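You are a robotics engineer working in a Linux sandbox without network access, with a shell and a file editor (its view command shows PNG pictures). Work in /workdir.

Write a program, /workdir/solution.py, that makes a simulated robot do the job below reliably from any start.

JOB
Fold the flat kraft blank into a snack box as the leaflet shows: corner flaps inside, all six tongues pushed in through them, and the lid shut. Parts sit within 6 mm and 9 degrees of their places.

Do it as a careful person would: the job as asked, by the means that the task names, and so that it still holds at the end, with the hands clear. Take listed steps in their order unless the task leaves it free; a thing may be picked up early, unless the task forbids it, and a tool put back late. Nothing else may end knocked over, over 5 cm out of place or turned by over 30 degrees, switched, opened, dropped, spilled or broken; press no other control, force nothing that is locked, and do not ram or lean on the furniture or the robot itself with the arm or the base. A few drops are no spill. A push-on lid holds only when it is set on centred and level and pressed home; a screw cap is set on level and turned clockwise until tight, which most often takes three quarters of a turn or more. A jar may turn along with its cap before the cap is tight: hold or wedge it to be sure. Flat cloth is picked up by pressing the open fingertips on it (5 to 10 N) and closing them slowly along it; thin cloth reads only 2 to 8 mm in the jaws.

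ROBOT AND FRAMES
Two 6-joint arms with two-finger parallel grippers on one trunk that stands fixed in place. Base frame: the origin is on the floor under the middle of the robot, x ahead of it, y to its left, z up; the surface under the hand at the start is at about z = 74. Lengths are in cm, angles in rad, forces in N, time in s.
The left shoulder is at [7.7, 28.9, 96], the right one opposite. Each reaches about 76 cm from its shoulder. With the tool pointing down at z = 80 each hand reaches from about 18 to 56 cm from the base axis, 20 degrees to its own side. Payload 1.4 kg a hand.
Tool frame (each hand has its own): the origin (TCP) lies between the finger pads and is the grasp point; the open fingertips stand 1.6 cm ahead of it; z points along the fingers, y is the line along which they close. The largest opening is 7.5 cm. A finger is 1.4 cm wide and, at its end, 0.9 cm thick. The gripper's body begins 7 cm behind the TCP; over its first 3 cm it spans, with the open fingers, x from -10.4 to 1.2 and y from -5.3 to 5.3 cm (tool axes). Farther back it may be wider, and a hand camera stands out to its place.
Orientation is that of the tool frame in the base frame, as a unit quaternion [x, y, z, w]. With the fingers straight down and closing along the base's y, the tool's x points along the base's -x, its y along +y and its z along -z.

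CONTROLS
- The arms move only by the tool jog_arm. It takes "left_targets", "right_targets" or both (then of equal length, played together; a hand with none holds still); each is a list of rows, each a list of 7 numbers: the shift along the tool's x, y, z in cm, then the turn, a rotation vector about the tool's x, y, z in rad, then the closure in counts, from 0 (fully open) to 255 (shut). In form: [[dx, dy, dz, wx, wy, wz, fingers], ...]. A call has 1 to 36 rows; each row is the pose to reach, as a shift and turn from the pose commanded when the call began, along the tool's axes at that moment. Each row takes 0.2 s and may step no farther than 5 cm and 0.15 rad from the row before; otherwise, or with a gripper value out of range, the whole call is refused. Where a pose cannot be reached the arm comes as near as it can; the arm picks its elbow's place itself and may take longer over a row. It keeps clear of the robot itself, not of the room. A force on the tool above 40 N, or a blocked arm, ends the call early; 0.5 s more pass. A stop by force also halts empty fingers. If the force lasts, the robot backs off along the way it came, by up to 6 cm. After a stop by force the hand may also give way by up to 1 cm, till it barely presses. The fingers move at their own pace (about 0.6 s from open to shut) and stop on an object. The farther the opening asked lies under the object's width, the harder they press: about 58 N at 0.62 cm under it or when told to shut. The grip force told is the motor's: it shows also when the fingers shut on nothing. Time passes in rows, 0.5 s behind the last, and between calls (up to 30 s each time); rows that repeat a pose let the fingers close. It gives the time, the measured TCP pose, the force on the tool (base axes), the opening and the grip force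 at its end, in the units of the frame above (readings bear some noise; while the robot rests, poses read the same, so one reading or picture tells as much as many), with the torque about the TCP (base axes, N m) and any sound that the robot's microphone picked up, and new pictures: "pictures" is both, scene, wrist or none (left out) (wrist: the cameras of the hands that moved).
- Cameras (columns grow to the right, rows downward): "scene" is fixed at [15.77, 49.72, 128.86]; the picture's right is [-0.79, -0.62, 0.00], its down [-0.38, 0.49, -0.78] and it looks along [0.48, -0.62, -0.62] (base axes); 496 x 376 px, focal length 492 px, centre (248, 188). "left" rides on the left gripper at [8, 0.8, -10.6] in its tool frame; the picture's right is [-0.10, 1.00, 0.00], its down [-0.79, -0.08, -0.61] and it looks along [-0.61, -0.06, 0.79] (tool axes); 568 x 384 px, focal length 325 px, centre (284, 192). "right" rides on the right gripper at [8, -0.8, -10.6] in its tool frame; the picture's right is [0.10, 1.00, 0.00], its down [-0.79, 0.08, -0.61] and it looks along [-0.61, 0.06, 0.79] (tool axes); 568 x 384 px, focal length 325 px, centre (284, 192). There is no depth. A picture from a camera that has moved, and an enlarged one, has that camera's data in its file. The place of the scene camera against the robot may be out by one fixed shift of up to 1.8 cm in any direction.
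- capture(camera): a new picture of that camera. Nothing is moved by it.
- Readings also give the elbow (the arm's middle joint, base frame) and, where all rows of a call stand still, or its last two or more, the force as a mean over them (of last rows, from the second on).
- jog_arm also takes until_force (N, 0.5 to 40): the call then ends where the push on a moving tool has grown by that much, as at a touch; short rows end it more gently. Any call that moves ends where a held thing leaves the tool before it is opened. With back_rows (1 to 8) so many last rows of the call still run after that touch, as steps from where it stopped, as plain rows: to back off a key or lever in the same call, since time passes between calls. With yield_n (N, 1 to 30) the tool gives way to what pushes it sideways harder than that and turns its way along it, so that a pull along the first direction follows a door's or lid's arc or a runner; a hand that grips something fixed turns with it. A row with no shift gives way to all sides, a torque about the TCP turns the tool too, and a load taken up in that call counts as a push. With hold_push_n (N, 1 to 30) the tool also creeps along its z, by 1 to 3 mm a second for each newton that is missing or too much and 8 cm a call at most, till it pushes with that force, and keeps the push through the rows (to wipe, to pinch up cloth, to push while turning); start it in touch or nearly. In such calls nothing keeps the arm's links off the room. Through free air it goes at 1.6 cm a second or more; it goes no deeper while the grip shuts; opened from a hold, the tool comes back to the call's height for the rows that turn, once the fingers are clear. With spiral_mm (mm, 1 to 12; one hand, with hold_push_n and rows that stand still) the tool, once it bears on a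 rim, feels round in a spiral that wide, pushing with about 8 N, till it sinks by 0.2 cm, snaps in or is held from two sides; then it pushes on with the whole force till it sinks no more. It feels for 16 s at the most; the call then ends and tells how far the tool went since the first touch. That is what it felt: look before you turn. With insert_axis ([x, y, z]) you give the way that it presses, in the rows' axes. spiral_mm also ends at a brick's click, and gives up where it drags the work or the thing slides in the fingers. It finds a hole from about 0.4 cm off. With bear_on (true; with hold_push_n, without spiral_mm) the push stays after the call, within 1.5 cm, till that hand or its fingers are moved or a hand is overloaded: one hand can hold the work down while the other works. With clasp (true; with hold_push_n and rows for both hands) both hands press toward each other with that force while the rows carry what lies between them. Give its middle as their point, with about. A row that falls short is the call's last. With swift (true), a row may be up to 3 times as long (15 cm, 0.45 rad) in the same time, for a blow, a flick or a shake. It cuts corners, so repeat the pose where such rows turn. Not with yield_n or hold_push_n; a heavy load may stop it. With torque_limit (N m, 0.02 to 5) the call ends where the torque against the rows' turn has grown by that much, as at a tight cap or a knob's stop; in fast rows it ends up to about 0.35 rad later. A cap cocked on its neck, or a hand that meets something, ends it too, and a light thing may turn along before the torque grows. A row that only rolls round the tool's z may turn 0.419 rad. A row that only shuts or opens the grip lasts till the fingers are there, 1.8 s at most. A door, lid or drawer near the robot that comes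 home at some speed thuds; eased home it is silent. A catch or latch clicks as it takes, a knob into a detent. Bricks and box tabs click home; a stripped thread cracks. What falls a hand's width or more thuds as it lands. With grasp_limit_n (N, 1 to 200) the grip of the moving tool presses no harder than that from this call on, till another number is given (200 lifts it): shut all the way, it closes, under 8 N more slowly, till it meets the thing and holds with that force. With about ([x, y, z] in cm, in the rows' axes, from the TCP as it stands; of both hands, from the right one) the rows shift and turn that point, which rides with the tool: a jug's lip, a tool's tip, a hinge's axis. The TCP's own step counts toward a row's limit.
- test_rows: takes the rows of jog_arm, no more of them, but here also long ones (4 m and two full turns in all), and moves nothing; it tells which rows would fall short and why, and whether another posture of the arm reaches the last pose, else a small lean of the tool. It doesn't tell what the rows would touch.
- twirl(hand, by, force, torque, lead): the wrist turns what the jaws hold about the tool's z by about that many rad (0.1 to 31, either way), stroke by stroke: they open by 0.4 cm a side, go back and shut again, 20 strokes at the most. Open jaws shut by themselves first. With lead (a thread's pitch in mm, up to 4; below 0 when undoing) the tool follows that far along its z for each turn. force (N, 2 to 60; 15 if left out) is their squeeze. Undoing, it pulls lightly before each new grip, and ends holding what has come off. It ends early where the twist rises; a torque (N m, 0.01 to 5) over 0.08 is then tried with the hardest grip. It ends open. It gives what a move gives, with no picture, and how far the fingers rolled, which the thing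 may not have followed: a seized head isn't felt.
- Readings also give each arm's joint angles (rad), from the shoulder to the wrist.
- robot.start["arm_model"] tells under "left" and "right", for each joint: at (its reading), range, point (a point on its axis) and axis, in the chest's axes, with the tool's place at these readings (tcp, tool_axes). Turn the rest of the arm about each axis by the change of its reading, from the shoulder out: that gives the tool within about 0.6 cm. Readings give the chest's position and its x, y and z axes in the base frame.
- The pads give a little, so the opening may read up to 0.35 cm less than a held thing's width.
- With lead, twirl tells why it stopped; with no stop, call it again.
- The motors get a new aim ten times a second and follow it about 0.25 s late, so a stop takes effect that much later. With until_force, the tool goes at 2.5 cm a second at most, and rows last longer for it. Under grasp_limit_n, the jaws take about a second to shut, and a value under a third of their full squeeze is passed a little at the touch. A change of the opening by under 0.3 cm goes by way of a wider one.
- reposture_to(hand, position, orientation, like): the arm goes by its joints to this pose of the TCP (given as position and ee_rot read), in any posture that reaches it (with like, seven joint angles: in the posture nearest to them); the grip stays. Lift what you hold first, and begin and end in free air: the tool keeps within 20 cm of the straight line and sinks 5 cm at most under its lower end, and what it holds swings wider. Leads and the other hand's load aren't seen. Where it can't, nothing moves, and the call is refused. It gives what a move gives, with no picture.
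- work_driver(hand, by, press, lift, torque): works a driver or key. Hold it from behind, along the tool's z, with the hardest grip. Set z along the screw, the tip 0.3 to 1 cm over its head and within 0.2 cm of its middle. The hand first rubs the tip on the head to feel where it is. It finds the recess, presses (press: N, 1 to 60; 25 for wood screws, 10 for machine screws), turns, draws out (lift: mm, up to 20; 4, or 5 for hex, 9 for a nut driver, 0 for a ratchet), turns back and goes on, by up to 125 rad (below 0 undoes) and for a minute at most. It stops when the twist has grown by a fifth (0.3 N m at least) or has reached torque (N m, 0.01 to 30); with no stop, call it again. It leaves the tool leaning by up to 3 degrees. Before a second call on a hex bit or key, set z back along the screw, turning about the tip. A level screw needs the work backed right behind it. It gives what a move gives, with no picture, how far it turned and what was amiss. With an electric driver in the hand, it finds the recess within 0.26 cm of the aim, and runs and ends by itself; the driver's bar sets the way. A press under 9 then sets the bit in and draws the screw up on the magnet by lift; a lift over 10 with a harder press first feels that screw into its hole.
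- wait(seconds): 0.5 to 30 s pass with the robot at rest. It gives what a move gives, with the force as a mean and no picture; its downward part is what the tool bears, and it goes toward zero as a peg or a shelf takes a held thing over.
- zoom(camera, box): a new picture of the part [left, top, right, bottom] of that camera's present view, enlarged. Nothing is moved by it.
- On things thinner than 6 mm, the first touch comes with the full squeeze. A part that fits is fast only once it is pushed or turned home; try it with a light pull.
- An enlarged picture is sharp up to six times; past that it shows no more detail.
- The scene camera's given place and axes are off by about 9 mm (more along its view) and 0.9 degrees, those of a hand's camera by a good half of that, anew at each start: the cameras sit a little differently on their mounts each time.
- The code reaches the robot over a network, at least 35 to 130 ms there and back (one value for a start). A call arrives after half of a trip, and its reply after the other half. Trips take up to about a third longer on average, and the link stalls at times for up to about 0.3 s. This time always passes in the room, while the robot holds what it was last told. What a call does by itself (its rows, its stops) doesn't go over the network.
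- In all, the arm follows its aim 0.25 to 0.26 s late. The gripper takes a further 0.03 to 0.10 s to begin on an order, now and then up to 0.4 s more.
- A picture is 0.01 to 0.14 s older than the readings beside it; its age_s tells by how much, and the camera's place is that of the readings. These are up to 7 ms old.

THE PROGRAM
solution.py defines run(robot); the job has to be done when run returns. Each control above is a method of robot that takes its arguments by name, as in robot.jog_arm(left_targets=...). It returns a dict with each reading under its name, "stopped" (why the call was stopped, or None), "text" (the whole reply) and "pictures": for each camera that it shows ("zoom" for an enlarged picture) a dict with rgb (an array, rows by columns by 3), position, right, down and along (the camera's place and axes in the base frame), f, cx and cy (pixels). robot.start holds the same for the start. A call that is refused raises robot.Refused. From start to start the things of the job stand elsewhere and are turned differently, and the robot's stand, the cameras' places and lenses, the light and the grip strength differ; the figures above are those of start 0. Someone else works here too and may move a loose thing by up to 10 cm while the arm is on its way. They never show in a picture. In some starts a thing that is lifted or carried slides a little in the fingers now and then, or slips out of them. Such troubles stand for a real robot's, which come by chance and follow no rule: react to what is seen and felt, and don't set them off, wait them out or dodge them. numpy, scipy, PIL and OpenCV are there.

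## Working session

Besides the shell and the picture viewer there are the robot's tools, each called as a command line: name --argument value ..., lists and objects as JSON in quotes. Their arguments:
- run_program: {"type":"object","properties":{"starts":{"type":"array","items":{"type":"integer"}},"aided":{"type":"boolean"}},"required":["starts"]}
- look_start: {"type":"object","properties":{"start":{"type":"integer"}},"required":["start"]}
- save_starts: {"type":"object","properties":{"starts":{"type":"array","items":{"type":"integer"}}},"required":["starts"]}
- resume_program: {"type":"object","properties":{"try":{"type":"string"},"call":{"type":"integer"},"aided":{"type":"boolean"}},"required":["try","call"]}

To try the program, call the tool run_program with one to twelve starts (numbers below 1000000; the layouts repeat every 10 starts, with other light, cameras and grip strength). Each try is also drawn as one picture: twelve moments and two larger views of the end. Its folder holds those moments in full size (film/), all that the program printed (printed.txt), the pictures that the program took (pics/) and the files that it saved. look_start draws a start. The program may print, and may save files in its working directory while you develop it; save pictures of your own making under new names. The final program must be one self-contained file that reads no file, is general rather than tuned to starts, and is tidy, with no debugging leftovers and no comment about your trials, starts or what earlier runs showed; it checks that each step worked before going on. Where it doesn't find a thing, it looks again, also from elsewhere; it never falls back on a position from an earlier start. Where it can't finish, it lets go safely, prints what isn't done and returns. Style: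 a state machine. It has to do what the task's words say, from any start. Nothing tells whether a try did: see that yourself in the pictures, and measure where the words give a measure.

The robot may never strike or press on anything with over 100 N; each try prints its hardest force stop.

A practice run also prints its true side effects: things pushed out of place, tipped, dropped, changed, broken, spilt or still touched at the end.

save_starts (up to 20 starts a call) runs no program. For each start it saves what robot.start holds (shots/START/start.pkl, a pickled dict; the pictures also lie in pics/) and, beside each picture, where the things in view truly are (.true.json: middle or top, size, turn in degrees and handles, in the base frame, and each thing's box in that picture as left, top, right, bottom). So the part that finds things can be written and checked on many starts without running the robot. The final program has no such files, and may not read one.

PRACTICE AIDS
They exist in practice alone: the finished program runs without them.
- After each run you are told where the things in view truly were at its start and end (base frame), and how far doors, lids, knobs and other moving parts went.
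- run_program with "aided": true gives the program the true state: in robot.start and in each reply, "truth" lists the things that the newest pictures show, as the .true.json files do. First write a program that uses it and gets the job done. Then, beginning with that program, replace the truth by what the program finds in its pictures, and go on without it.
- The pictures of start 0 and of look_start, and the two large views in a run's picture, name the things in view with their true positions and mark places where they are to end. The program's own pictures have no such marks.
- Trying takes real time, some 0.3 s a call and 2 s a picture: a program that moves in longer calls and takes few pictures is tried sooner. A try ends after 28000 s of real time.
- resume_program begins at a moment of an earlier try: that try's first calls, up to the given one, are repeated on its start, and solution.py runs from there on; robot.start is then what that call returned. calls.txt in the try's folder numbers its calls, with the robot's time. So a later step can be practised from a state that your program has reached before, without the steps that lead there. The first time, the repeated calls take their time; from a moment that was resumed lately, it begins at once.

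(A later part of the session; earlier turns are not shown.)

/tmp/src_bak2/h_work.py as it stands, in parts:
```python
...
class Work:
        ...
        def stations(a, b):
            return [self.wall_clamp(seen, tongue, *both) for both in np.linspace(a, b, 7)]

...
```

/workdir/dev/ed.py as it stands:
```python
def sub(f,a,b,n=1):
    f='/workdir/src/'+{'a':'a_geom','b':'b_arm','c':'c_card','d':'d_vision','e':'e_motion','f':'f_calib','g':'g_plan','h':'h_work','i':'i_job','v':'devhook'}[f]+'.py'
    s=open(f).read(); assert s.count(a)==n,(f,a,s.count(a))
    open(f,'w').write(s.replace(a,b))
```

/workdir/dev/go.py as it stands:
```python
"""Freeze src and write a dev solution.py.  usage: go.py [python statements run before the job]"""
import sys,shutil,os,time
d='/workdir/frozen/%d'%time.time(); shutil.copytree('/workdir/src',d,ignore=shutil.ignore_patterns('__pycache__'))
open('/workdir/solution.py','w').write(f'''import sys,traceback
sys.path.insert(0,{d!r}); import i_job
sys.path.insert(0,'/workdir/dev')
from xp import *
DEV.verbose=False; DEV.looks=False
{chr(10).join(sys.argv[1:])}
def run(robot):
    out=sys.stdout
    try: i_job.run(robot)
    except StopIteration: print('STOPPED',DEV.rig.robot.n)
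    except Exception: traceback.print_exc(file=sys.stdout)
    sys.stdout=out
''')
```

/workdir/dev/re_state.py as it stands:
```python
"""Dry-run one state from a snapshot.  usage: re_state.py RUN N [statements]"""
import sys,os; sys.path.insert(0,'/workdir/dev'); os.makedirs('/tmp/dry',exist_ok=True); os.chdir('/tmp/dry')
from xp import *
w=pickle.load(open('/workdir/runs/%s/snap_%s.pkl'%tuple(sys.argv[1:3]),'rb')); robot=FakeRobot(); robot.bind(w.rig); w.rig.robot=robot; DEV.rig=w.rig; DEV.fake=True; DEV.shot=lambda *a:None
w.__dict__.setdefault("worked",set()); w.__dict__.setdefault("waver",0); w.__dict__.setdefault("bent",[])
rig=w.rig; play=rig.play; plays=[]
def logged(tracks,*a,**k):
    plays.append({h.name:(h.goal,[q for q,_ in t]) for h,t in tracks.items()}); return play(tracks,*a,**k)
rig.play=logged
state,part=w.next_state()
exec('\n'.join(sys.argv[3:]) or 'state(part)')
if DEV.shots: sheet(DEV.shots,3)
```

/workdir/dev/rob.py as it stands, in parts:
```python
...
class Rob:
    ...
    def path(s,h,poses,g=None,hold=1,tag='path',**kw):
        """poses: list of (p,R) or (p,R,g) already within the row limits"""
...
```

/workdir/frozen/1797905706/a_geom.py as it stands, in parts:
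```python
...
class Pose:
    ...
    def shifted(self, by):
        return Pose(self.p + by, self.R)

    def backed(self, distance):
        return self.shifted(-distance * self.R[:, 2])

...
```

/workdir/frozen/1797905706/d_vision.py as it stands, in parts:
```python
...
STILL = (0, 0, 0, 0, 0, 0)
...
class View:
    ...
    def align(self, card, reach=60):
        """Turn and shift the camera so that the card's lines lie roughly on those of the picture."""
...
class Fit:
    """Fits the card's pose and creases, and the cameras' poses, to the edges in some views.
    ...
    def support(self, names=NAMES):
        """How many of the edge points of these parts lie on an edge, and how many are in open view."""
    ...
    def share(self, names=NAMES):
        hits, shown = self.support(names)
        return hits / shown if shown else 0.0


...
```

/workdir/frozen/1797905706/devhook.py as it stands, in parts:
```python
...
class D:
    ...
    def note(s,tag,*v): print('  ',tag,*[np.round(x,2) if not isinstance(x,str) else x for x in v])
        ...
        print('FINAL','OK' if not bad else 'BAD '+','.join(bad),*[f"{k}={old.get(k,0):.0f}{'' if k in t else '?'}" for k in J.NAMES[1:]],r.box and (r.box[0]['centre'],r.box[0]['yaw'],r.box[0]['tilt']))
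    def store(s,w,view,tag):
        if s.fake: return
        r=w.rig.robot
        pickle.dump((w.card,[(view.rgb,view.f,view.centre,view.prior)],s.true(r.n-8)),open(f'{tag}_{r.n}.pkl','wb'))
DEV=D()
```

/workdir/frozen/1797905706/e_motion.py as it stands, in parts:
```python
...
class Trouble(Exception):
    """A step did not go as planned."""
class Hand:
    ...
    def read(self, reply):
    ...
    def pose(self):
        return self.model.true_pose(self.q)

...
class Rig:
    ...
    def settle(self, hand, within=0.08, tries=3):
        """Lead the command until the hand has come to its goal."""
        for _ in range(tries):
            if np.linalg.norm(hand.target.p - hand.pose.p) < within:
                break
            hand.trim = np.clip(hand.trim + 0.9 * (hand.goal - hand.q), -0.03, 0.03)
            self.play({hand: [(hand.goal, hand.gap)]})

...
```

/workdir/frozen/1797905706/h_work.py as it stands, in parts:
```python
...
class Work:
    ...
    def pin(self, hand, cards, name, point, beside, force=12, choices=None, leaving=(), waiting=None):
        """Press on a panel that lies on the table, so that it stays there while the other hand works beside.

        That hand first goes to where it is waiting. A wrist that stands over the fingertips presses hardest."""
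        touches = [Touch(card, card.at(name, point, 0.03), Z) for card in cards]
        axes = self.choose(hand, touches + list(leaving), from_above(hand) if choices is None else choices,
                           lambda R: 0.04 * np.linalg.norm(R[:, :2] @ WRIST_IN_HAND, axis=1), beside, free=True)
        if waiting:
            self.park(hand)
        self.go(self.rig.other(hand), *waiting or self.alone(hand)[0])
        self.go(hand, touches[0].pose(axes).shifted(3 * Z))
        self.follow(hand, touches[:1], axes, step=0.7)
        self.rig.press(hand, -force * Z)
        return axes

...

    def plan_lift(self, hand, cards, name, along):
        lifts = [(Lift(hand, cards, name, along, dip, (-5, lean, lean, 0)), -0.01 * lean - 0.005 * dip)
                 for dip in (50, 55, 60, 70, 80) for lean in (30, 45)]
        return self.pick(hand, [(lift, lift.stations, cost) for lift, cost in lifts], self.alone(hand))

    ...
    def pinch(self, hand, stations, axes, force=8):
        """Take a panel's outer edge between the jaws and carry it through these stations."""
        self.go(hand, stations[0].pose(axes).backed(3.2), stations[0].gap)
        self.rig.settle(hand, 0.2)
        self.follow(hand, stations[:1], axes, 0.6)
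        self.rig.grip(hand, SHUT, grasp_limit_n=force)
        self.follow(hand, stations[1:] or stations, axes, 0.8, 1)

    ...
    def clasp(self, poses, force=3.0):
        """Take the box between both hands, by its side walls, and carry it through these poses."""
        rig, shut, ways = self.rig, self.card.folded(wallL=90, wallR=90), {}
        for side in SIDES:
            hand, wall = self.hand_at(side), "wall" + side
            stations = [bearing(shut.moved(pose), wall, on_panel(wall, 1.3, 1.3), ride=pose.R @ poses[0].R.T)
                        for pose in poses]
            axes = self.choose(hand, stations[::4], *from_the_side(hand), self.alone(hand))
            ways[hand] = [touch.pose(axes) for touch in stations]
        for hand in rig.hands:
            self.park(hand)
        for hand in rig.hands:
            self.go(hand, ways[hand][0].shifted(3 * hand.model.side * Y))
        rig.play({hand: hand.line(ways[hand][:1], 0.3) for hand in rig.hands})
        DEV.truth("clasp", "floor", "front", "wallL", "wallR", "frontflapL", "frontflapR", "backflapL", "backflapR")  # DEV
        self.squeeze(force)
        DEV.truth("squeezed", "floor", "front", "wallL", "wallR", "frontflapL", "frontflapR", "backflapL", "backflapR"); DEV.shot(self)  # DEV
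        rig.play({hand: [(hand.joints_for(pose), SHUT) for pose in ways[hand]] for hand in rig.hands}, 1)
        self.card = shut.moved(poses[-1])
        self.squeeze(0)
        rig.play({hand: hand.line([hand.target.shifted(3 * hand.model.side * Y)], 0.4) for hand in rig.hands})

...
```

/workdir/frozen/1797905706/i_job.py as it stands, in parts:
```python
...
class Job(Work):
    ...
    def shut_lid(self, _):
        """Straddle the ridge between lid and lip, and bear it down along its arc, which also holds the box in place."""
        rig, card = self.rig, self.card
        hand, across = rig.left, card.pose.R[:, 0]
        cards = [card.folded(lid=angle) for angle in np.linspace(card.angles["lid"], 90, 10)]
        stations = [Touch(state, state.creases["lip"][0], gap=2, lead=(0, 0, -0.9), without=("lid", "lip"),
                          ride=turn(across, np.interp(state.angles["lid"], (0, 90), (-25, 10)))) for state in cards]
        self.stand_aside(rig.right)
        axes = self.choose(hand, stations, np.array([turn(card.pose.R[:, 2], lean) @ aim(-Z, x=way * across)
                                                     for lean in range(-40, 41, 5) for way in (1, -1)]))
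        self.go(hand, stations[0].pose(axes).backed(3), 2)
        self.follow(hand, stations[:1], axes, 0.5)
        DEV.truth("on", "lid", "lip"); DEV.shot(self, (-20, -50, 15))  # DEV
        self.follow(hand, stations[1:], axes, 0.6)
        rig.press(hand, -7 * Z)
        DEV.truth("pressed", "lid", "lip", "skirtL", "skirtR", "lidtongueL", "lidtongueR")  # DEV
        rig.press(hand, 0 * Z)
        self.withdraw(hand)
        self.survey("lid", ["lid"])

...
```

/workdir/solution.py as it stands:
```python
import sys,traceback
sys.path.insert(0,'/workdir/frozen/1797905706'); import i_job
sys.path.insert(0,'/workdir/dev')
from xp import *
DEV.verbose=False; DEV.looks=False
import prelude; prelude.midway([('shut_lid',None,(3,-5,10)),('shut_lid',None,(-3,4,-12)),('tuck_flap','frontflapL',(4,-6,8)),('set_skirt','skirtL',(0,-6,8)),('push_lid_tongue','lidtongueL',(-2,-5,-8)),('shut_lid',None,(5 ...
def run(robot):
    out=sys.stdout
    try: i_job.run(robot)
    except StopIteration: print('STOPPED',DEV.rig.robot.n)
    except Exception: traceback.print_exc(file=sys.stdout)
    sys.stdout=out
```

```bash
cd /workdir && cp -r src /workdir/dev/src_v2a && python3 - <<'E'
import sys; sys.path.insert(0,'dev')
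from ed import sub
sub('h','''    def plan_lift(self, hand, cards, name, along):
''','''    def confirm(self, hand):
        """Just before a hand touches the card, make sure that it has not been moved since it was last seen."""
        view = self.rig.view(hand)
        if DEV.fake: return  # DEV
        DEV.confirm(self, hand, view)  # DEV
        view.align(self.card, 40)
        fit = Fit(self.card, [view], STILL, dict.fromkeys(PANELS[1:], 4), (0.5, 0.5, 0.5, 2, 2, 2))
        hits, shown = fit.support()
        DEV.note("confirm", hand.name, hits, shown, round(fit.share(), 2))  # DEV
        if hits < 0.5 * shown - 10 and self.waver < 2:
            raise Trouble("the card is not where it was")

    def plan_lift(self, hand, cards, name, along):
''')
sub('h','''        self.go(hand, touches[0].pose(axes).shifted(3 * Z))
''','''        self.go(hand, touches[0].pose(axes).shifted(3 * Z))
        self.confirm(hand)
''')
sub('h','''        self.rig.settle(hand, 0.2)
''','''        self.rig.settle(hand, 0.2)
        self.confirm(hand)
''')
sub('h','''            self.go(hand, ways[hand][0].shifted(3 * hand.model.side * Y))
''','''            self.go(hand, ways[hand][0].shifted(3 * hand.model.side * Y))
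            self.confirm(hand)
''')
sub('i','''        self.go(hand, stations[0].pose(axes).backed(3), 2)
''','''        self.go(hand, stations[0].pose(axes).backed(3), 2)
        self.confirm(hand)
''')
s=open('src/devhook.py').read()
s=s.replace("    def store(s,w,view,tag):","""    def confirm(s,w,hand,view):
        import traceback
        st=[f.name for f in traceback.extract_stack()]; st=st[len(st)-st[::-1].index('run'):-2]
        pickle.dump((w.card,(view.rgb,view.f,view.centre,view.prior),hand.pose,hand.name,st),open(f'confirm_{w.rig.robot.n}.pkl','wb'))
    def store(s,w,view,tag):""")
open('src/devhook.py','w').write(s)
E
cat src/e_motion.py | sed -n 60,200p
```

```text
    def row(self, q, gap):
        """Take the next aim, led by what friction holds back. Gives the TCP's pose and the closure."""
        moving = np.clip(np.abs(q - self.goal) / FRICTION, 0, 1)
        self.trim = self.trim + moving * (np.sign(q - self.goal) * FRICTION - self.trim)
        self.goal, self.gap = q, gap
        self.pushing = self.pushing + np.clip(self.push - self.pushing, -1.5, 1.5)
        levers = self.levers(q)
        lead = levers @ self.pushing / STIFFNESS
        lead = lead / max(1, *(np.linalg.norm(lead @ levers), np.abs(lead).max()) / MOST_LEAD)
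        return self.model.forward(q + self.trim + lead)[0].backed(TIP), int(round(255 * (1 - gap / WIDEST)))

    def targets(self, aims):
        """The rows of one call, from the TCP's poses and closures."""
        shifts = [(self.sent.inv() @ pose, closure) for pose, closure in aims]
        return [[*map(float, shift.p), *map(float, rotvec(shift.R)), closure] for shift, closure in shifts]

    def levers(self, q):
        pose, points, axes = self.model.forward(q)
        return np.cross(axes, pose.p - points)

    def line(self, poses, step=1.0, gap=None):
        """Joint angles and openings along straight lines through the poses."""
        track, last = [], self.target
        for pose in poses:
            shift, angle = last.gap(pose)
            count = max(1, int(np.ceil(max(shift / step, angle / min(0.11, 0.1 * step)))))
            track += [self.joints_for(last.toward(pose, (k + 1) / count)) for k in range(count)]
            last = pose
        return [(q, self.gap if gap is None else gap) for q in track]

    def swing(self, joints, gap=None):
        """Joint angles and openings along straight lines in joint space. The opening changes half way."""
        whole, start = [], self.goal
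        for end in joints:
            count = 1
            while True:
                track = [start + (end - start) * k / count for k in range(count + 1)]
                poses = [self.model.forward(q)[0] for q in track]
                worst = max(max(shift / 3.2, angle / 0.125) for shift, angle in map(Pose.gap, poses, poses[1:]))
                if worst <= 1:
                    break
                count = max(count + 1, int(count * worst))
            whole, start = whole + track[1:] + [end], end
        return [(q, self.gap if gap is None or 2 * k + 1 < len(whole) else gap) for k, q in enumerate(whole)]


class Rig:
    """The robot with its two hands and three cameras."""

    def __init__(self, robot):
        self.robot = robot
        self.left, self.right = self.hands = Hand("left", robot.start), Hand("right", robot.start)
        for hand in self.hands:
            picture = robot.start["pictures"][hand.name]
            hand.model.mount = hand.reading.backed(-TIP).inv() @ stated_pose(picture)
            hand.lens = vec(picture["f"], picture["cx"], picture["cy"])

    def other(self, hand):
        return self.right if hand is self.left else self.left

    def call(self, control, **arguments):
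        try:
            reply = getattr(self.robot, control)(**arguments)
        except self.robot.Refused as refusal:
            for hand in self.hands:
                hand.halt(hand.sent)
            raise Trouble(f"a call was refused: {refusal}") from refusal
        if "left_position" in reply:
            for hand in self.hands:
                hand.read(reply)
        return reply

    def play(self, tracks, rest=0, **options):
        """Run the hands along their tracks together. A shorter track waits at its end."""
        rows = [[(hand.sent, None) for hand in tracks]]
        for k in range(max(map(len, tracks.values())) + rest):
            steps = [(last, *hand.row(*track[min(k, len(track) - 1)]))
                     for (last, _), (hand, track) in zip(rows[-1], tracks.items())]
            count = 1 + int(np.max([last.gap(pose) / LONGEST_ROW for last, pose, _ in steps]))
            rows += [[(last.toward(pose, (n + 1) / count), closure) for last, pose, closure in steps] for n in range(count)]
        for first in range(1, len(rows), 36):
            aims = dict(zip(tracks, zip(*rows[first:first + 36])))
            reply = self.call("jog_arm", **{hand.name + "_targets": hand.targets(aims[hand]) for hand in aims}, **options)
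            for hand in aims:
                hand.sent = aims[hand][-1][0]
            if reply["stopped"] or "out of reach" in reply["text"]:
                for hand in self.hands if reply["stopped"] else tracks:
                    hand.halt(hand.reading)
                raise Trouble(f"a move ended early: {reply['stopped'] or reply['text']}")

    def move(self, hand, *poses, step=1.0, gap=None, rest=0):
        self.play({hand: hand.line(poses, step, gap)}, rest)

    def grip(self, hand, gap, **options):
        self.play({hand: [(hand.goal, gap)]}, 1, **options)

    def press(self, hand, force):
        """Let a hand that touches something push on it with this force from now on."""
        hand.push = np.array(force, float)
        self.play({hand: [(hand.goal, hand.gap)]}, int(np.abs(hand.push - hand.pushing).max() / 1.5))

    def settle(self, hand, within=0.08, tries=3):
        """Lead the command until the hand has come to its goal."""
        for _ in range(tries):
            if np.linalg.norm(hand.target.p - hand.pose.p) < within:
                break
            hand.trim = np.clip(hand.trim + 0.9 * (hand.goal - hand.q), -0.03, 0.03)
            self.play({hand: [(hand.goal, hand.gap)]})

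    def picture(self, camera, box=None):
        if box is None:
            return self.call("capture", camera=camera)["pictures"][camera]
        return self.call("zoom", camera=camera, box=[int(edge) for edge in box])["pictures"]["zoom"]

    def await_rest(self, hand):
        for _ in range(6):
            before = hand.q
            self.call("wait", seconds=0.5)
            if np.abs(hand.q - before).max() < 0.002:
                break

    def view(self, hand, box=None):
        """What a hand's camera shows, once the arm has come to rest."""
        self.await_rest(hand)
        return View(self.picture(hand.name, box), hand.model.camera(hand.q), None if box is None else 0)

    def scene(self):
        picture = self.picture("scene")
        return View(picture, stated_pose(picture), 1.12)

    def close_up(self, hand, point, radius):
        """An enlarged view of what lies within a radius of a point."""
        seen = hand.model.camera(hand.q).inv() @ point
        half = radius * hand.lens[0] / seen[2] * vec(1.48, 1)
        middle = np.clip(hand.lens[0] * seen[:2] / seen[2] + hand.lens[1:], half, 2 * hand.lens[1:] - half)
        return self.view(hand, np.r_[middle - half, middle + half])
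```

```bash
cd /workdir && python3 dev/re_state.py 087_start124 0 '' >/dev/null 2>&1; ls runs/087_start124/snap_* | sed 's/.*snap_//; s/.pkl//' | sort -n | tr '\n' ' '; python3 dev/re_state.py 087_start120 706 '' 2>&1 | tail -3; rm -f /tmp/midway_count && python3 dev/go.py "import prelude; prelude.midway([('tuck_flap','frontflapL',(4,-6,8)),('push_lid_tongue','lidtongueL',(-2,-5,-8)),('push_lid_tongue','lidtongueR',(1,3,5)),('stand_up',None,(1,-3,6)),('slide_out',None,(2,-3,-6)),('roll_up',None,(2,2.5,-5)),('set_corner_flap','backflapL',(2,2,0)),('shut_lid',None,(2,-2,-6)),('lean_wall','wallR',(3,0,5)),('set_lid_flap','lidflapL',(0,3,5))])"
```

```text
0 1 77 102 131 159 187 214 271 275 279 301 358 362 365 385 428 447 464 493 520 549 577 605 633 679 683 724 728 744 758 773 792 825 840 855 873 904    choose L (1, 50, 1) -0.2/-0.6
   choose L (-65, 78, 0) -0.3/-2.8
   choose R (-65, 62, 0) 2.1/0.6
```

run_program --starts '[130,131,132,133,134,135,136,137,138,139]' --aided true

```text
start 130: the program ran to its end; ended at 1592 s after 867 calls; force stops 0; side effects: none; picture: runs/088_start130/film.png
truly, at the start (base frame, cm): kraft snack box middle [52.2, -5.7, 74.0], turned 25.0 degrees; kraft snack box left lid corner flap middle [33.3, 13.4, 74.3], turned to -0.0 degrees (shut 90.0, open 0.0); kraft snack box left lid tongue middle [34.6, 10.1, 74.4], turned to -0.0 degrees (shut 36.0, open 0.0); kraft snack box left lid skirt middle [36.5, 6.8, 74.3], turned to 12.0 degrees (shut 90.0, open 0.0); kraft snack box left front tongue middle [43.4, -14.1, 75.0], turned to -0.0 degrees (shut 65.0, open 0.0); kraft snack box lid lip middle [41.5, 17.2, 74.4], turned to 12.0 degrees (shut 90.0, open 0.0); large gold collar middle [43.5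, -30.0, 75.7], turned -90.0 degrees; kraft snack box left front corner flap middle [47.1, -17.5, 74.7], turned to -0.0 degrees (shut 90.0, open 0.0); kraft snack box left wall middle [43.2, -9.8, 74.7], turned to 12.0 degrees (shut 90.0, open 0.0); kraft snack box lid middle [44.6, 10.6, 74.0], turned to -0.0 degrees (shut 90.0, open 0.0); kraft snack box left back tongue middle [40.1, -7.0, 75.0], turned to -0.0 degrees (shut 65.0, open 0.0); kraft snack box left back corner flap middle [40.9, -1.5, 74.0], turned to 0.0 degrees (shut 90.0, open 0.0); kraft snack box back wall middle [48.4, 2.4, 74.0], turned to -0.0 degrees (shut 90.0, open 0.0); kraft snack box right lid corner flap middle [49.7, 21.1, 74.3], turned to -0.0 degrees (shut 90.0, open 0.0); kraft snack box right lid tongue middle [51.4, 17.9, 74.4], turned to -0.0 degrees (shut 36.0, open 0.0); kraft snack box right lid skirt middle [52.7, 14.4, 74.3], turned to 12.0 degrees (shut 90.0, open 0.0)
truly, at the end (base frame, cm): large gold collar middle [43.5, -30.0, 75.7], turned -90.0 degrees; kraft snack box right lid tongue middle [40.5, 9.7, 78.6], turned to 34.7 degrees (shut 36.0, open 0.0); kraft snack box lid lip middle [47.6, 12.3, 78.9], turned to 83.4 degrees (shut 90.0, open 0.0); kraft snack box right lid skirt middle [40.4, 5.9, 79.0], turned to 90.1 degrees (shut 90.0, open 0.0); kraft snack box front wall middle [47.6, 12.0, 77.2], turned to 88.9 degrees (shut 90.0, open 0.0); kraft snack box right wall middle [41.0, 5.9, 77.1], turned to 90.3 degrees (shut 90.0, open 0.0); kraft snack box lid middle [47.9, 6.3, 80.4], turned to 91.5 degrees (shut 90.0, open 0.0); kraft snack box right back corner flap middle [41.4, 1.9, 76.9], turned to 90.0 degrees (shut 90.0, open 0.0); kraft snack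 box left lid corner flap middle [55.0, 11.0, 78.8], turned to 92.2 degrees (shut 90.0, open 0.0); kraft snack box left lid tongue middle [54.9, 10.3, 78.6], turned to 33.2 degrees (shut 36.0, open 0.0); kraft tape roll middle [54.5, 34.5, 75.8], turned -90.0 degrees; kraft snack box left lid skirt middle [55.4, 6.6, 79.0], turned to 90.8 degrees (shut 90.0, open 0.0); kraft snack box back wall middle [48.2, 0.5, 77.3], turned to 88.8 degrees (shut 90.0, open 0.0); tower base middle [44.5, -49.5, 75.7], turned -90.0 degrees; small gold collar middle [61.0, -32.5, 75.5], turned -90.0 degrees; wide hub middle [66.5, 37.0, 79.9], turned -90.0 degrees
truly, parts that move: kraft snack box left lid corner flap turns from 90 (shut) to 0 (open) degrees: -0 at the start, -0.1 to 157.8 on the way, 92.2 at the end; kraft snack box left lid tongue turns from 36 (shut) to 0 (open) degrees: -0 at the start, -0 to 73.6 on the way, 33.2 at the end; kraft snack box left lid skirt turns from 90 (shut) to 0 (open) degrees: 12 at the start, 12 to 150.5 on the way, 90.8 at the end; kraft snack box left front tongue turns from 65 (shut) to 0 (open) degrees: -0 at the start, -0 to 83.2 on the way, 66.9 at the end; kraft snack box lid lip turns from 90 (shut) to 0 (open) degrees: 12 at the start, 0 to 91.6 on the way, 83.4 at the end; kraft snack box left front corner flap turns from 90 (shut) to 0 (open) degrees: -0 at the start, -0 to 150.5 on the way, 90 at the end; kraft snack box left wall turns from 90 (shut) to 0 (open) degrees: 12 at the start, 12 to 138.6 on the way, 90.3 at the end; kraft snack box lid turns from 90 (shut) to 0 (open) degrees: -0 at the start, -2.8 to 91.6 on the way, 91.5 at the end

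start 131: the program ran to its end; ended at 1805 s after 1030 calls; force stops 0; side effects: none; picture: runs/088_start131/film.png
truly, at the start (base frame, cm): kraft snack box middle [54.8, -3.7, 74.0], turned 19.0 degrees; kraft snack box left lid tongue middle [39.0, 13.8, 74.4], turned to -0.0 degrees (shut 36.0, open 0.0); kraft snack box left lid skirt middle [40.5, 10.3, 74.3], turned to 12.0 degrees (shut 90.0, open 0.0); kraft snack box left front tongue middle [45.2, -11.2, 75.0], turned to -0.0 degrees (shut 65.0, open 0.0); kraft snack box left lid corner flap middle [38.0, 17.2, 74.3], turned to -0.0 degrees (shut 90.0, open 0.0); kraft snack box left front corner flap middle [48.5, -15.0, 74.7], turned to -0.0 degrees (shut 90.0, open 0.0); kraft snack box left wall middle [45.5, -6.9, 74.7], turned to 12.0 degrees (shut 90.0, open 0.0); kraft snack box left back tongue middle [42.6, -3.8, 75.0], turned to -0.0 degrees (shut 65.0, open 0.0); kraft snack box left back corner flap middle [44.1, 1.6, 74.0], turned to 0.0 degrees (shut 90.0, open 0.0); kraft snack box lid middle [49.0, 13.3, 74.0], turned to -0.0 degrees (shut 90.0, open 0.0); kraft snack box lid lip middle [46.6, 20.2, 74.4], turned to 12.0 degrees (shut 90.0, open 0.0); large gold collar middle [53.5, -25.0, 75.7], turned -90.0 degrees; kraft snack box back wall middle [51.9, 4.7, 74.0], turned to -0.0 degrees (shut 90.0, open 0.0); kraft snack box front wall middle [57.7, -12.0, 74.7], turned to 12.0 degrees (shut 90.0, open 0.0); kraft snack box right lid skirt middle [57.4, 16.2, 74.3], turned to 12.0 degrees (shut 90.0, open 0.0); kraft snack box right lid tongue middle [56.5, 19.8, 74.4], turned to -0.0 degrees (shut 36.0, open 0.0)
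truly, at the end (base frame, cm): kraft snack box right lid tongue middle [42.8, 11.0, 78.6], turned to 32.9 degrees (shut 36.0, open 0.0); kraft snack box right lid skirt middle [42.6, 7.2, 79.0], turned to 90.7 degrees (shut 90.0, open 0.0); kraft snack box lid lip middle [49.9, 13.6, 78.9], turned to 83.5 degrees (shut 90.0, open 0.0); kraft snack box right wall middle [43.3, 7.2, 77.1], turned to 90.2 degrees (shut 90.0, open 0.0); kraft snack box front wall middle [49.9, 13.3, 77.2], turned to 88.7 degrees (shut 90.0, open 0.0); kraft snack box lid middle [50.1, 7.5, 80.4], turned to 91.4 degrees (shut 90.0, open 0.0); large gold collar middle [53.5, -25.0, 75.7], turned -90.0 degrees; kraft snack box right back corner flap middle [43.5, 3.2, 76.9], turned to 89.8 degrees (shut 90.0, open 0.0); kraft snack box left lid corner flap middle [57.3, 12.2, 78.8], turned to 92.1 degrees (shut 90.0, open 0.0); kraft snack box left lid tongue middle [57.2, 11.5, 78.6], turned to 32.2 degrees (shut 36.0, open 0.0); kraft snack box back wall middle [50.3, 1.7, 77.3], turned to 88.9 degrees (shut 90.0, open 0.0); kraft snack box left lid skirt middle [57.7, 7.8, 79.0], turned to 90.8 degrees (shut 90.0, open 0.0); tower base middle [54.5, -44.5, 75.7], turned -90.0 degrees; kraft tape roll middle [64.5, 39.5, 75.8], turned -90.0 degrees; small gold collar middle [71.0, -27.5, 75.5], turned -90.0 degrees
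truly, parts that move: kraft snack box left lid tongue turns from 36 (shut) to 0 (open) degrees: -0 at the start, -0 to 75.6 on the way, 32.2 at the end; kraft snack box left lid skirt turns from 90 (shut) to 0 (open) degrees: 12 at the start, 12 to 150.5 on the way, 90.8 at the end; kraft snack box left front tongue turns from 65 (shut) to 0 (open) degrees: -0 at the start, -0 to 82.8 on the way, 67.7 at the end; kraft snack box left lid corner flap turns from 90 (shut) to 0 (open) degrees: -0 at the start, -0.1 to 159 on the way, 92.1 at the end; kraft snack box left front corner flap turns from 90 (shut) to 0 (open) degrees: -0 at the start, -0 to 157.9 on the way, 89.8 at the end; kraft snack box left wall turns from 90 (shut) to 0 (open) degrees: 12 at the start, 12 to 137.4 on the way, 90.2 at the end; kraft snack box left back tongue turns from 65 (shut) to 0 (open) degrees: -0 at the start, -0 to 90 on the way, 69.8 at the end; kraft snack box left back corner flap turns from 90 (shut) to 0 (open) degrees: 0 at the start, 0 to 152 on the way, 89.7 at the end

start 132: the program ran to its end; ended at 1740 s after 984 calls; force stops 0; side effects: none; picture: runs/088_start132/film.png
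truly, at the start (base frame, cm): kraft snack box middle [55.7, -0.2, 74.0], turned 23.0 degrees; kraft snack box left lid corner flap middle [37.5, 19.5, 74.3], turned to -0.0 degrees (shut 90.0, open 0.0); kraft snack box left lid tongue middle [38.7, 16.1, 74.4], turned to -0.0 degrees (shut 36.0, open 0.0); kraft snack box left lid skirt middle [40.5, 12.8, 74.3], turned to 12.0 degrees (shut 90.0, open 0.0); kraft snack box left front tongue middle [46.6, -8.3, 75.0], turned to -0.0 degrees (shut 65.0, open 0.0); kraft snack box left back tongue middle [43.6, -1.1, 75.0], turned to -0.0 degrees (shut 65.0, open 0.0); kraft snack box left wall middle [46.7, -4.1, 74.7], turned to 11.9 degrees (shut 90.0, open 0.0); kraft snack box lid lip middle [45.8, 23.0, 74.4], turned to 12.0 degrees (shut 90.0, open 0.0); kraft snack box left front corner flap middle [50.2, -11.9, 74.7], turned to -0.0 degrees (shut 90.0, open 0.0); kraft snack box left back corner flap middle [44.6, 4.3, 74.0], turned to 0.0 degrees (shut 90.0, open 0.0); kraft snack box lid middle [48.7, 16.3, 74.0], turned to -0.0 degrees (shut 90.0, open 0.0); kraft snack box back wall middle [52.2, 8.0, 74.0], turned to -0.0 degrees (shut 90.0, open 0.0); large gold collar middle [53.5, -25.0, 75.7], turned -90.0 degrees; kraft snack box right lid corner flap middle [54.2, 26.6, 74.3], turned to -0.0 degrees (shut 90.0, open 0.0); kraft snack box right lid tongue middle [55.7, 23.4, 74.4], turned to -0.0 degrees (shut 36.0, open 0.0); kraft snack box right lid skirt middle [56.9, 19.8, 74.3], turned to 12.0 degrees (shut 90.0, open 0.0)
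truly, at the end (base frame, cm): kraft snack box right lid tongue middle [44.6, 7.2, 78.6], turned to 33.0 degrees (shut 36.0, open 0.0); kraft snack box right lid skirt middle [44.4, 3.4, 79.0], turned to 89.4 degrees (shut 90.0, open 0.0); large gold collar middle [53.5, -25.0, 75.7], turned -90.0 degrees; kraft snack box lid lip middle [51.8, 9.7, 78.9], turned to 83.7 degrees (shut 90.0, open 0.0); kraft snack box right wall middle [45.1, 3.4, 77.1], turned to 90.3 degrees (shut 90.0, open 0.0); kraft snack box front wall middle [51.8, 9.3, 77.2], turned to 88.7 degrees (shut 90.0, open 0.0); kraft snack box lid middle [51.9, 3.6, 80.4], turned to 91.3 degrees (shut 90.0, open 0.0); kraft snack box right back corner flap middle [45.3, -0.6, 76.9], turned to 89.9 degrees (shut 90.0, open 0.0); kraft snack box left lid corner flap middle [59.2, 8.1, 78.8], turned to 92.6 degrees (shut 90.0, open 0.0); kraft snack box back wall middle [52.1, -2.2, 77.3], turned to 89.0 degrees (shut 90.0, open 0.0); kraft snack box left lid tongue middle [59.2, 7.5, 78.6], turned to 32.1 degrees (shut 36.0, open 0.0); tower base middle [54.5, -44.5, 75.7], turned -90.0 degrees; kraft snack box left lid skirt middle [59.5, 3.8, 79.0], turned to 87.7 degrees (shut 90.0, open 0.0); kraft tape roll middle [64.5, 39.5, 75.8], turned -90.0 degrees; small gold collar middle [71.0, -27.5, 75.5], turned -90.0 degrees
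truly, parts that move: kraft snack box left lid corner flap turns from 90 (shut) to 0 (open) degrees: -0 at the start, -0.1 to 161.4 on the way, 92.6 at the end; kraft snack box left lid tongue turns from 36 (shut) to 0 (open) degrees: -0 at the start, -0 to 74.2 on the way, 32.1 at the end; kraft snack box left lid skirt turns from 90 (shut) to 0 (open) degrees: 12 at the start, 12 to 151.6 on the way, 87.7 at the end; kraft snack box left front tongue turns from 65 (shut) to 0 (open) degrees: -0 at the start, -0 to 95 on the way, 66.5 at the end; kraft snack box left back tongue turns from 65 (shut) to 0 (open) degrees: -0 at the start, -0 to 91.7 on the way, 69.1 at the end; kraft snack box left wall turns from 90 (shut) to 0 (open) degrees: 11.9 at the start, 11.9 to 139.6 on the way, 90.2 at the end; kraft snack box lid lip turns from 90 (shut) to 0 (open) degrees: 12 at the start, 0 to 91.7 on the way, 83.7 at the end; kraft snack box left front corner flap turns from 90 (shut) to 0 (open) degrees: -0 at the start, -0.1 to 151.3 on the way, 89.9 at the end

start 133: the program ran to its end; ended at 1770 s after 968 calls; force stops 0; side effects: none; picture: runs/088_start133/film.png
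truly, at the start (base frame, cm): kraft snack box middle [48.0, 4.7, 74.0], turned 7.0 degrees; kraft snack box left lid skirt middle [36.9, 21.4, 74.3], turned to 12.0 degrees (shut 90.0, open 0.0); kraft snack box left lid tongue middle [36.1, 25.1, 74.4], turned to -0.0 degrees (shut 36.0, open 0.0); kraft snack box left back corner flap middle [38.6, 12.1, 74.0], turned to 0.0 degrees (shut 90.0, open 0.0); kraft snack box left front corner flap middle [39.6, -5.0, 74.7], turned to -0.0 degrees (shut 90.0, open 0.0); kraft snack box left back tongue middle [36.1, 7.1, 75.0], turned to -0.0 degrees (shut 65.0, open 0.0); kraft snack box left lid corner flap middle [35.8, 28.6, 74.3], turned to -0.0 degrees (shut 90.0, open 0.0); kraft snack box left front tongue middle [37.1, -0.6, 75.0], turned to -0.0 degrees (shut 65.0, open 0.0); kraft snack box lid middle [45.8, 22.6, 74.0], turned to -0.0 degrees (shut 90.0, open 0.0); kraft snack box back wall middle [46.9, 13.6, 74.0], turned to -0.0 degrees (shut 90.0, open 0.0); large gold collar middle [43.5, -20.0, 75.7], turned -90.0 degrees; kraft snack box left wall middle [38.3, 3.5, 74.7], turned to 12.0 degrees (shut 90.0, open 0.0); kraft snack box lid lip middle [44.8, 29.8, 74.4], turned to 12.0 degrees (shut 90.0, open 0.0); kraft snack box front wall middle [49.2, -4.0, 74.7], turned to 12.0 degrees (shut 90.0, open 0.0); kraft snack box right lid skirt middle [54.6, 23.7, 74.3], turned to 12.0 degrees (shut 90.0, open 0.0); kraft snack box right back corner flap middle [55.3, 14.2, 74.0], turned to 0.0 degrees (shut 90.0, open 0.0)
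truly, at the end (base frame, cm): kraft snack box right lid tongue middle [39.1, 11.7, 78.6], turned to 35.3 degrees (shut 36.0, open 0.0); large gold collar middle [43.5, -20.0, 75.7], turned -90.0 degrees; kraft snack box lid lip middle [46.3, 14.2, 78.9], turned to 83.4 degrees (shut 90.0, open 0.0); kraft snack box right lid skirt middle [38.9, 8.0, 79.0], turned to 89.9 degrees (shut 90.0, open 0.0); kraft snack box front wall middle [46.3, 13.9, 77.2], turned to 88.7 degrees (shut 90.0, open 0.0); kraft snack box right wall middle [39.6, 7.9, 77.1], turned to 90.2 degrees (shut 90.0, open 0.0); kraft snack box lid middle [46.4, 8.2, 80.4], turned to 91.3 degrees (shut 90.0, open 0.0); tower base middle [44.5, -39.5, 75.7], turned -90.0 degrees; kraft snack box right back corner flap middle [39.8, 3.9, 76.9], turned to 89.8 degrees (shut 90.0, open 0.0); kraft snack box left lid corner flap middle [53.7, 12.7, 78.8], turned to 90.8 degrees (shut 90.0, open 0.0); kraft snack box left lid tongue middle [53.6, 12.1, 78.5], turned to 42.1 degrees (shut 36.0, open 0.0); kraft snack box back wall middle [46.6, 2.4, 77.3], turned to 89.0 degrees (shut 90.0, open 0.0); kraft snack box left lid skirt middle [54.0, 8.3, 79.0], turned to 87.9 degrees (shut 90.0, open 0.0); small gold collar middle [61.0, -22.5, 75.5], turned -90.0 degrees; kraft tape roll middle [54.5, 44.5, 75.8], turned -90.0 degrees; thumb nut middle [62.0, -36.5, 75.8], turned 90.0 degrees
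truly, parts that move: kraft snack box left lid skirt turns from 90 (shut) to 0 (open) degrees: 12 at the start, 12 to 150.9 on the way, 87.9 at the end; kraft snack box left lid tongue turns from 36 (shut) to 0 (open) degrees: -0 at the start, -0 to 97 on the way, 42.1 at the end; kraft snack box left back corner flap turns from 90 (shut) to 0 (open) degrees: 0 at the start, 0 to 150.9 on the way, 89.4 at the end; kraft snack box left front corner flap turns from 90 (shut) to 0 (open) degrees: -0 at the start, -0.1 to 153.6 on the way, 89.7 at the end; kraft snack box left back tongue turns from 65 (shut) to 0 (open) degrees: -0 at the start, -0 to 88.3 on the way, 66.5 at the end; kraft snack box left lid corner flap turns from 90 (shut) to 0 (open) degrees: -0 at the start, -0.1 to 158.4 on the way, 90.8 at the end; kraft snack box left front tongue turns from 65 (shut) to 0 (open) degrees: -0 at the start, -0 to 83.3 on the way, 66.7 at the end; kraft snack box lid turns from 90 (shut) to 0 (open) degrees: -0 at the start, -3 to 91.4 on the way, 91.3 at the end

start 134: the program ran to its end; ended at 1656 s after 927 calls; force stops 0; side effects: none; picture: runs/088_start134/film.png
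truly, at the start (base frame, cm): kraft snack box middle [54.1, -5.1, 74.0], turned 41.0 degrees; kraft snack box left lid corner flap middle [30.7, 8.1, 74.3], turned to -0.0 degrees (shut 90.0, open 0.0); kraft snack box left lid tongue middle [32.9, 5.3, 74.4], turned to -0.0 degrees (shut 36.0, open 0.0); kraft snack box lid lip middle [37.6, 14.0, 74.4], turned to 12.0 degrees (shut 90.0, open 0.0); kraft snack box left lid skirt middle [35.6, 2.6, 74.3], turned to 12.0 degrees (shut 90.0, open 0.0); kraft snack box lid middle [42.4, 8.5, 74.0], turned to -0.0 degrees (shut 90.0, open 0.0); kraft snack box right lid corner flap middle [44.5, 19.9, 74.3], turned to -0.0 degrees (shut 90.0, open 0.0); kraft snack box right lid tongue middle [47.0, 17.3, 74.4], turned to -0.0 degrees (shut 36.0, open 0.0); kraft snack box left back tongue middle [42.8, -9.7, 75.0], turned to -0.0 degrees (shut 65.0, open 0.0); kraft snack box left back corner flap middle [42.1, -4.2, 74.0], turned to 0.0 degrees (shut 90.0, open 0.0); kraft snack box right lid skirt middle [49.2, 14.3, 74.3], turned to 12.0 degrees (shut 90.0, open 0.0); kraft snack box back wall middle [48.3, 1.6, 74.0], turned to -0.0 degrees (shut 90.0, open 0.0); kraft snack box left wall middle [46.6, -11.6, 74.7], turned to 11.9 degrees (shut 90.0, open 0.0); kraft snack box left front tongue middle [47.9, -15.6, 75.0], turned to -0.0 degrees (shut 65.0, open 0.0); kraft snack box right back corner flap middle [55.0, 6.8, 74.0], turned to 0.0 degrees (shut 90.0, open 0.0); kraft snack box left front corner flap middle [52.4, -17.9, 74.7], turned to -0.0 degrees (shut 90.0, open 0.0)
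truly, at the end (base frame, cm): kraft snack box right lid tongue middle [42.7, 11.7, 78.5], turned to 38.3 degrees (shut 36.0, open 0.0); kraft snack box right lid skirt middle [42.5, 7.9, 79.0], turned to 90.5 degrees (shut 90.0, open 0.0); kraft snack box lid lip middle [49.7, 14.3, 78.9], turned to 83.4 degrees (shut 90.0, open 0.0); kraft snack box right wall middle [43.1, 7.9, 77.1], turned to 89.9 degrees (shut 90.0, open 0.0); kraft snack box front wall middle [49.8, 14.0, 77.2], turned to 88.6 degrees (shut 90.0, open 0.0); kraft snack box lid middle [50.0, 8.3, 80.4], turned to 91.3 degrees (shut 90.0, open 0.0); large gold collar middle [53.5, -30.0, 75.7], turned -90.0 degrees; kraft snack box right back corner flap middle [43.4, 3.9, 76.9], turned to 89.3 degrees (shut 90.0, open 0.0); kraft snack box left lid corner flap middle [57.1, 13.0, 78.8], turned to 92.1 degrees (shut 90.0, open 0.0); kraft snack box left lid tongue middle [57.1, 12.3, 78.6], turned to 32.5 degrees (shut 36.0, open 0.0); kraft snack box back wall middle [50.3, 2.5, 77.3], turned to 89.0 degrees (shut 90.0, open 0.0); kraft snack box left lid skirt middle [57.5, 8.6, 79.0], turned to 90.8 degrees (shut 90.0, open 0.0); kraft tape roll middle [64.5, 34.5, 75.8], turned -90.0 degrees; tower base middle [54.5, -49.5, 75.7], turned -90.0 degrees; small gold collar middle [71.0, -32.5, 75.5], turned -90.0 degrees
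truly, parts that move: kraft snack box left lid corner flap turns from 90 (shut) to 0 (open) degrees: -0 at the start, -0.1 to 160 on the way, 92.1 at the end; kraft snack box left lid tongue turns from 36 (shut) to 0 (open) degrees: -0 at the start, -0 to 75.4 on the way, 32.5 at the end; kraft snack box lid lip turns from 90 (shut) to 0 (open) degrees: 12 at the start, 0 to 91.3 on the way, 83.4 at the end; kraft snack box left lid skirt turns from 90 (shut) to 0 (open) degrees: 12 at the start, 12 to 151.1 on the way, 90.8 at the end; kraft snack box lid turns from 90 (shut) to 0 (open) degrees: -0 at the start, -10.4 to 91.4 on the way, 91.3 at the end; kraft snack box right lid corner flap turns from 90 (shut) to 0 (open) degrees: -0 at the start, -0 to 160.5 on the way, 92.4 at the end; kraft snack box right lid tongue turns from 36 (shut) to 0 (open) degrees: -0 at the start, -0 to 92.3 on the way, 38.3 at the end; kraft snack box left back tongue turns from 65 (shut) to 0 (open) degrees: -0 at the start, -0 to 97.6 on the way, 68.9 at the end

start 135: the program ran to its end; ended at 1928 s after 1063 calls; force stops 0; side effects: none; picture: runs/088_start135/film.png
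truly, at the start (base frame, cm): kraft snack box middle [50.4, -12.8, 74.0], turned 2.0 degrees; kraft snack box left front corner flap middle [41.1, -21.7, 74.7], turned to -0.0 degrees (shut 90.0, open 0.0); kraft snack box left front tongue middle [39.0, -17.1, 75.0], turned to -0.0 degrees (shut 65.0, open 0.0); large gold collar middle [48.5, -35.0, 75.7], turned -90.0 degrees; kraft snack box left wall middle [40.5, -13.1, 74.7], turned to 12.0 degrees (shut 90.0, open 0.0); kraft snack box front wall middle [50.7, -21.5, 74.7], turned to 12.0 degrees (shut 90.0, open 0.0); kraft snack box left back tongue middle [38.7, -9.3, 75.0], turned to -0.0 degrees (shut 65.0, open 0.0); kraft snack box left lid skirt middle [40.8, 4.8, 74.3], turned to 12.0 degrees (shut 90.0, open 0.0); kraft snack box left lid tongue middle [40.3, 8.6, 74.4], turned to -0.0 degrees (shut 36.0, open 0.0); kraft snack box left lid corner flap middle [40.3, 12.1, 74.3], turned to -0.0 degrees (shut 90.0, open 0.0); kraft snack box left back corner flap middle [41.6, -4.6, 74.0], turned to 0.0 degrees (shut 90.0, open 0.0); kraft snack box right front corner flap middle [60.3, -21.0, 74.7], turned to -0.0 degrees (shut 90.0, open 0.0); kraft snack box lid middle [49.7, 5.2, 74.0], turned to -0.0 degrees (shut 90.0, open 0.0); kraft snack box lid lip middle [49.4, 12.5, 74.4], turned to 12.0 degrees (shut 90.0, open 0.0); kraft snack box back wall middle [50.0, -3.9, 74.0], turned to -0.0 degrees (shut 90.0, open 0.0); tower base middle [49.5, -54.5, 75.7], turned -90.0 degrees
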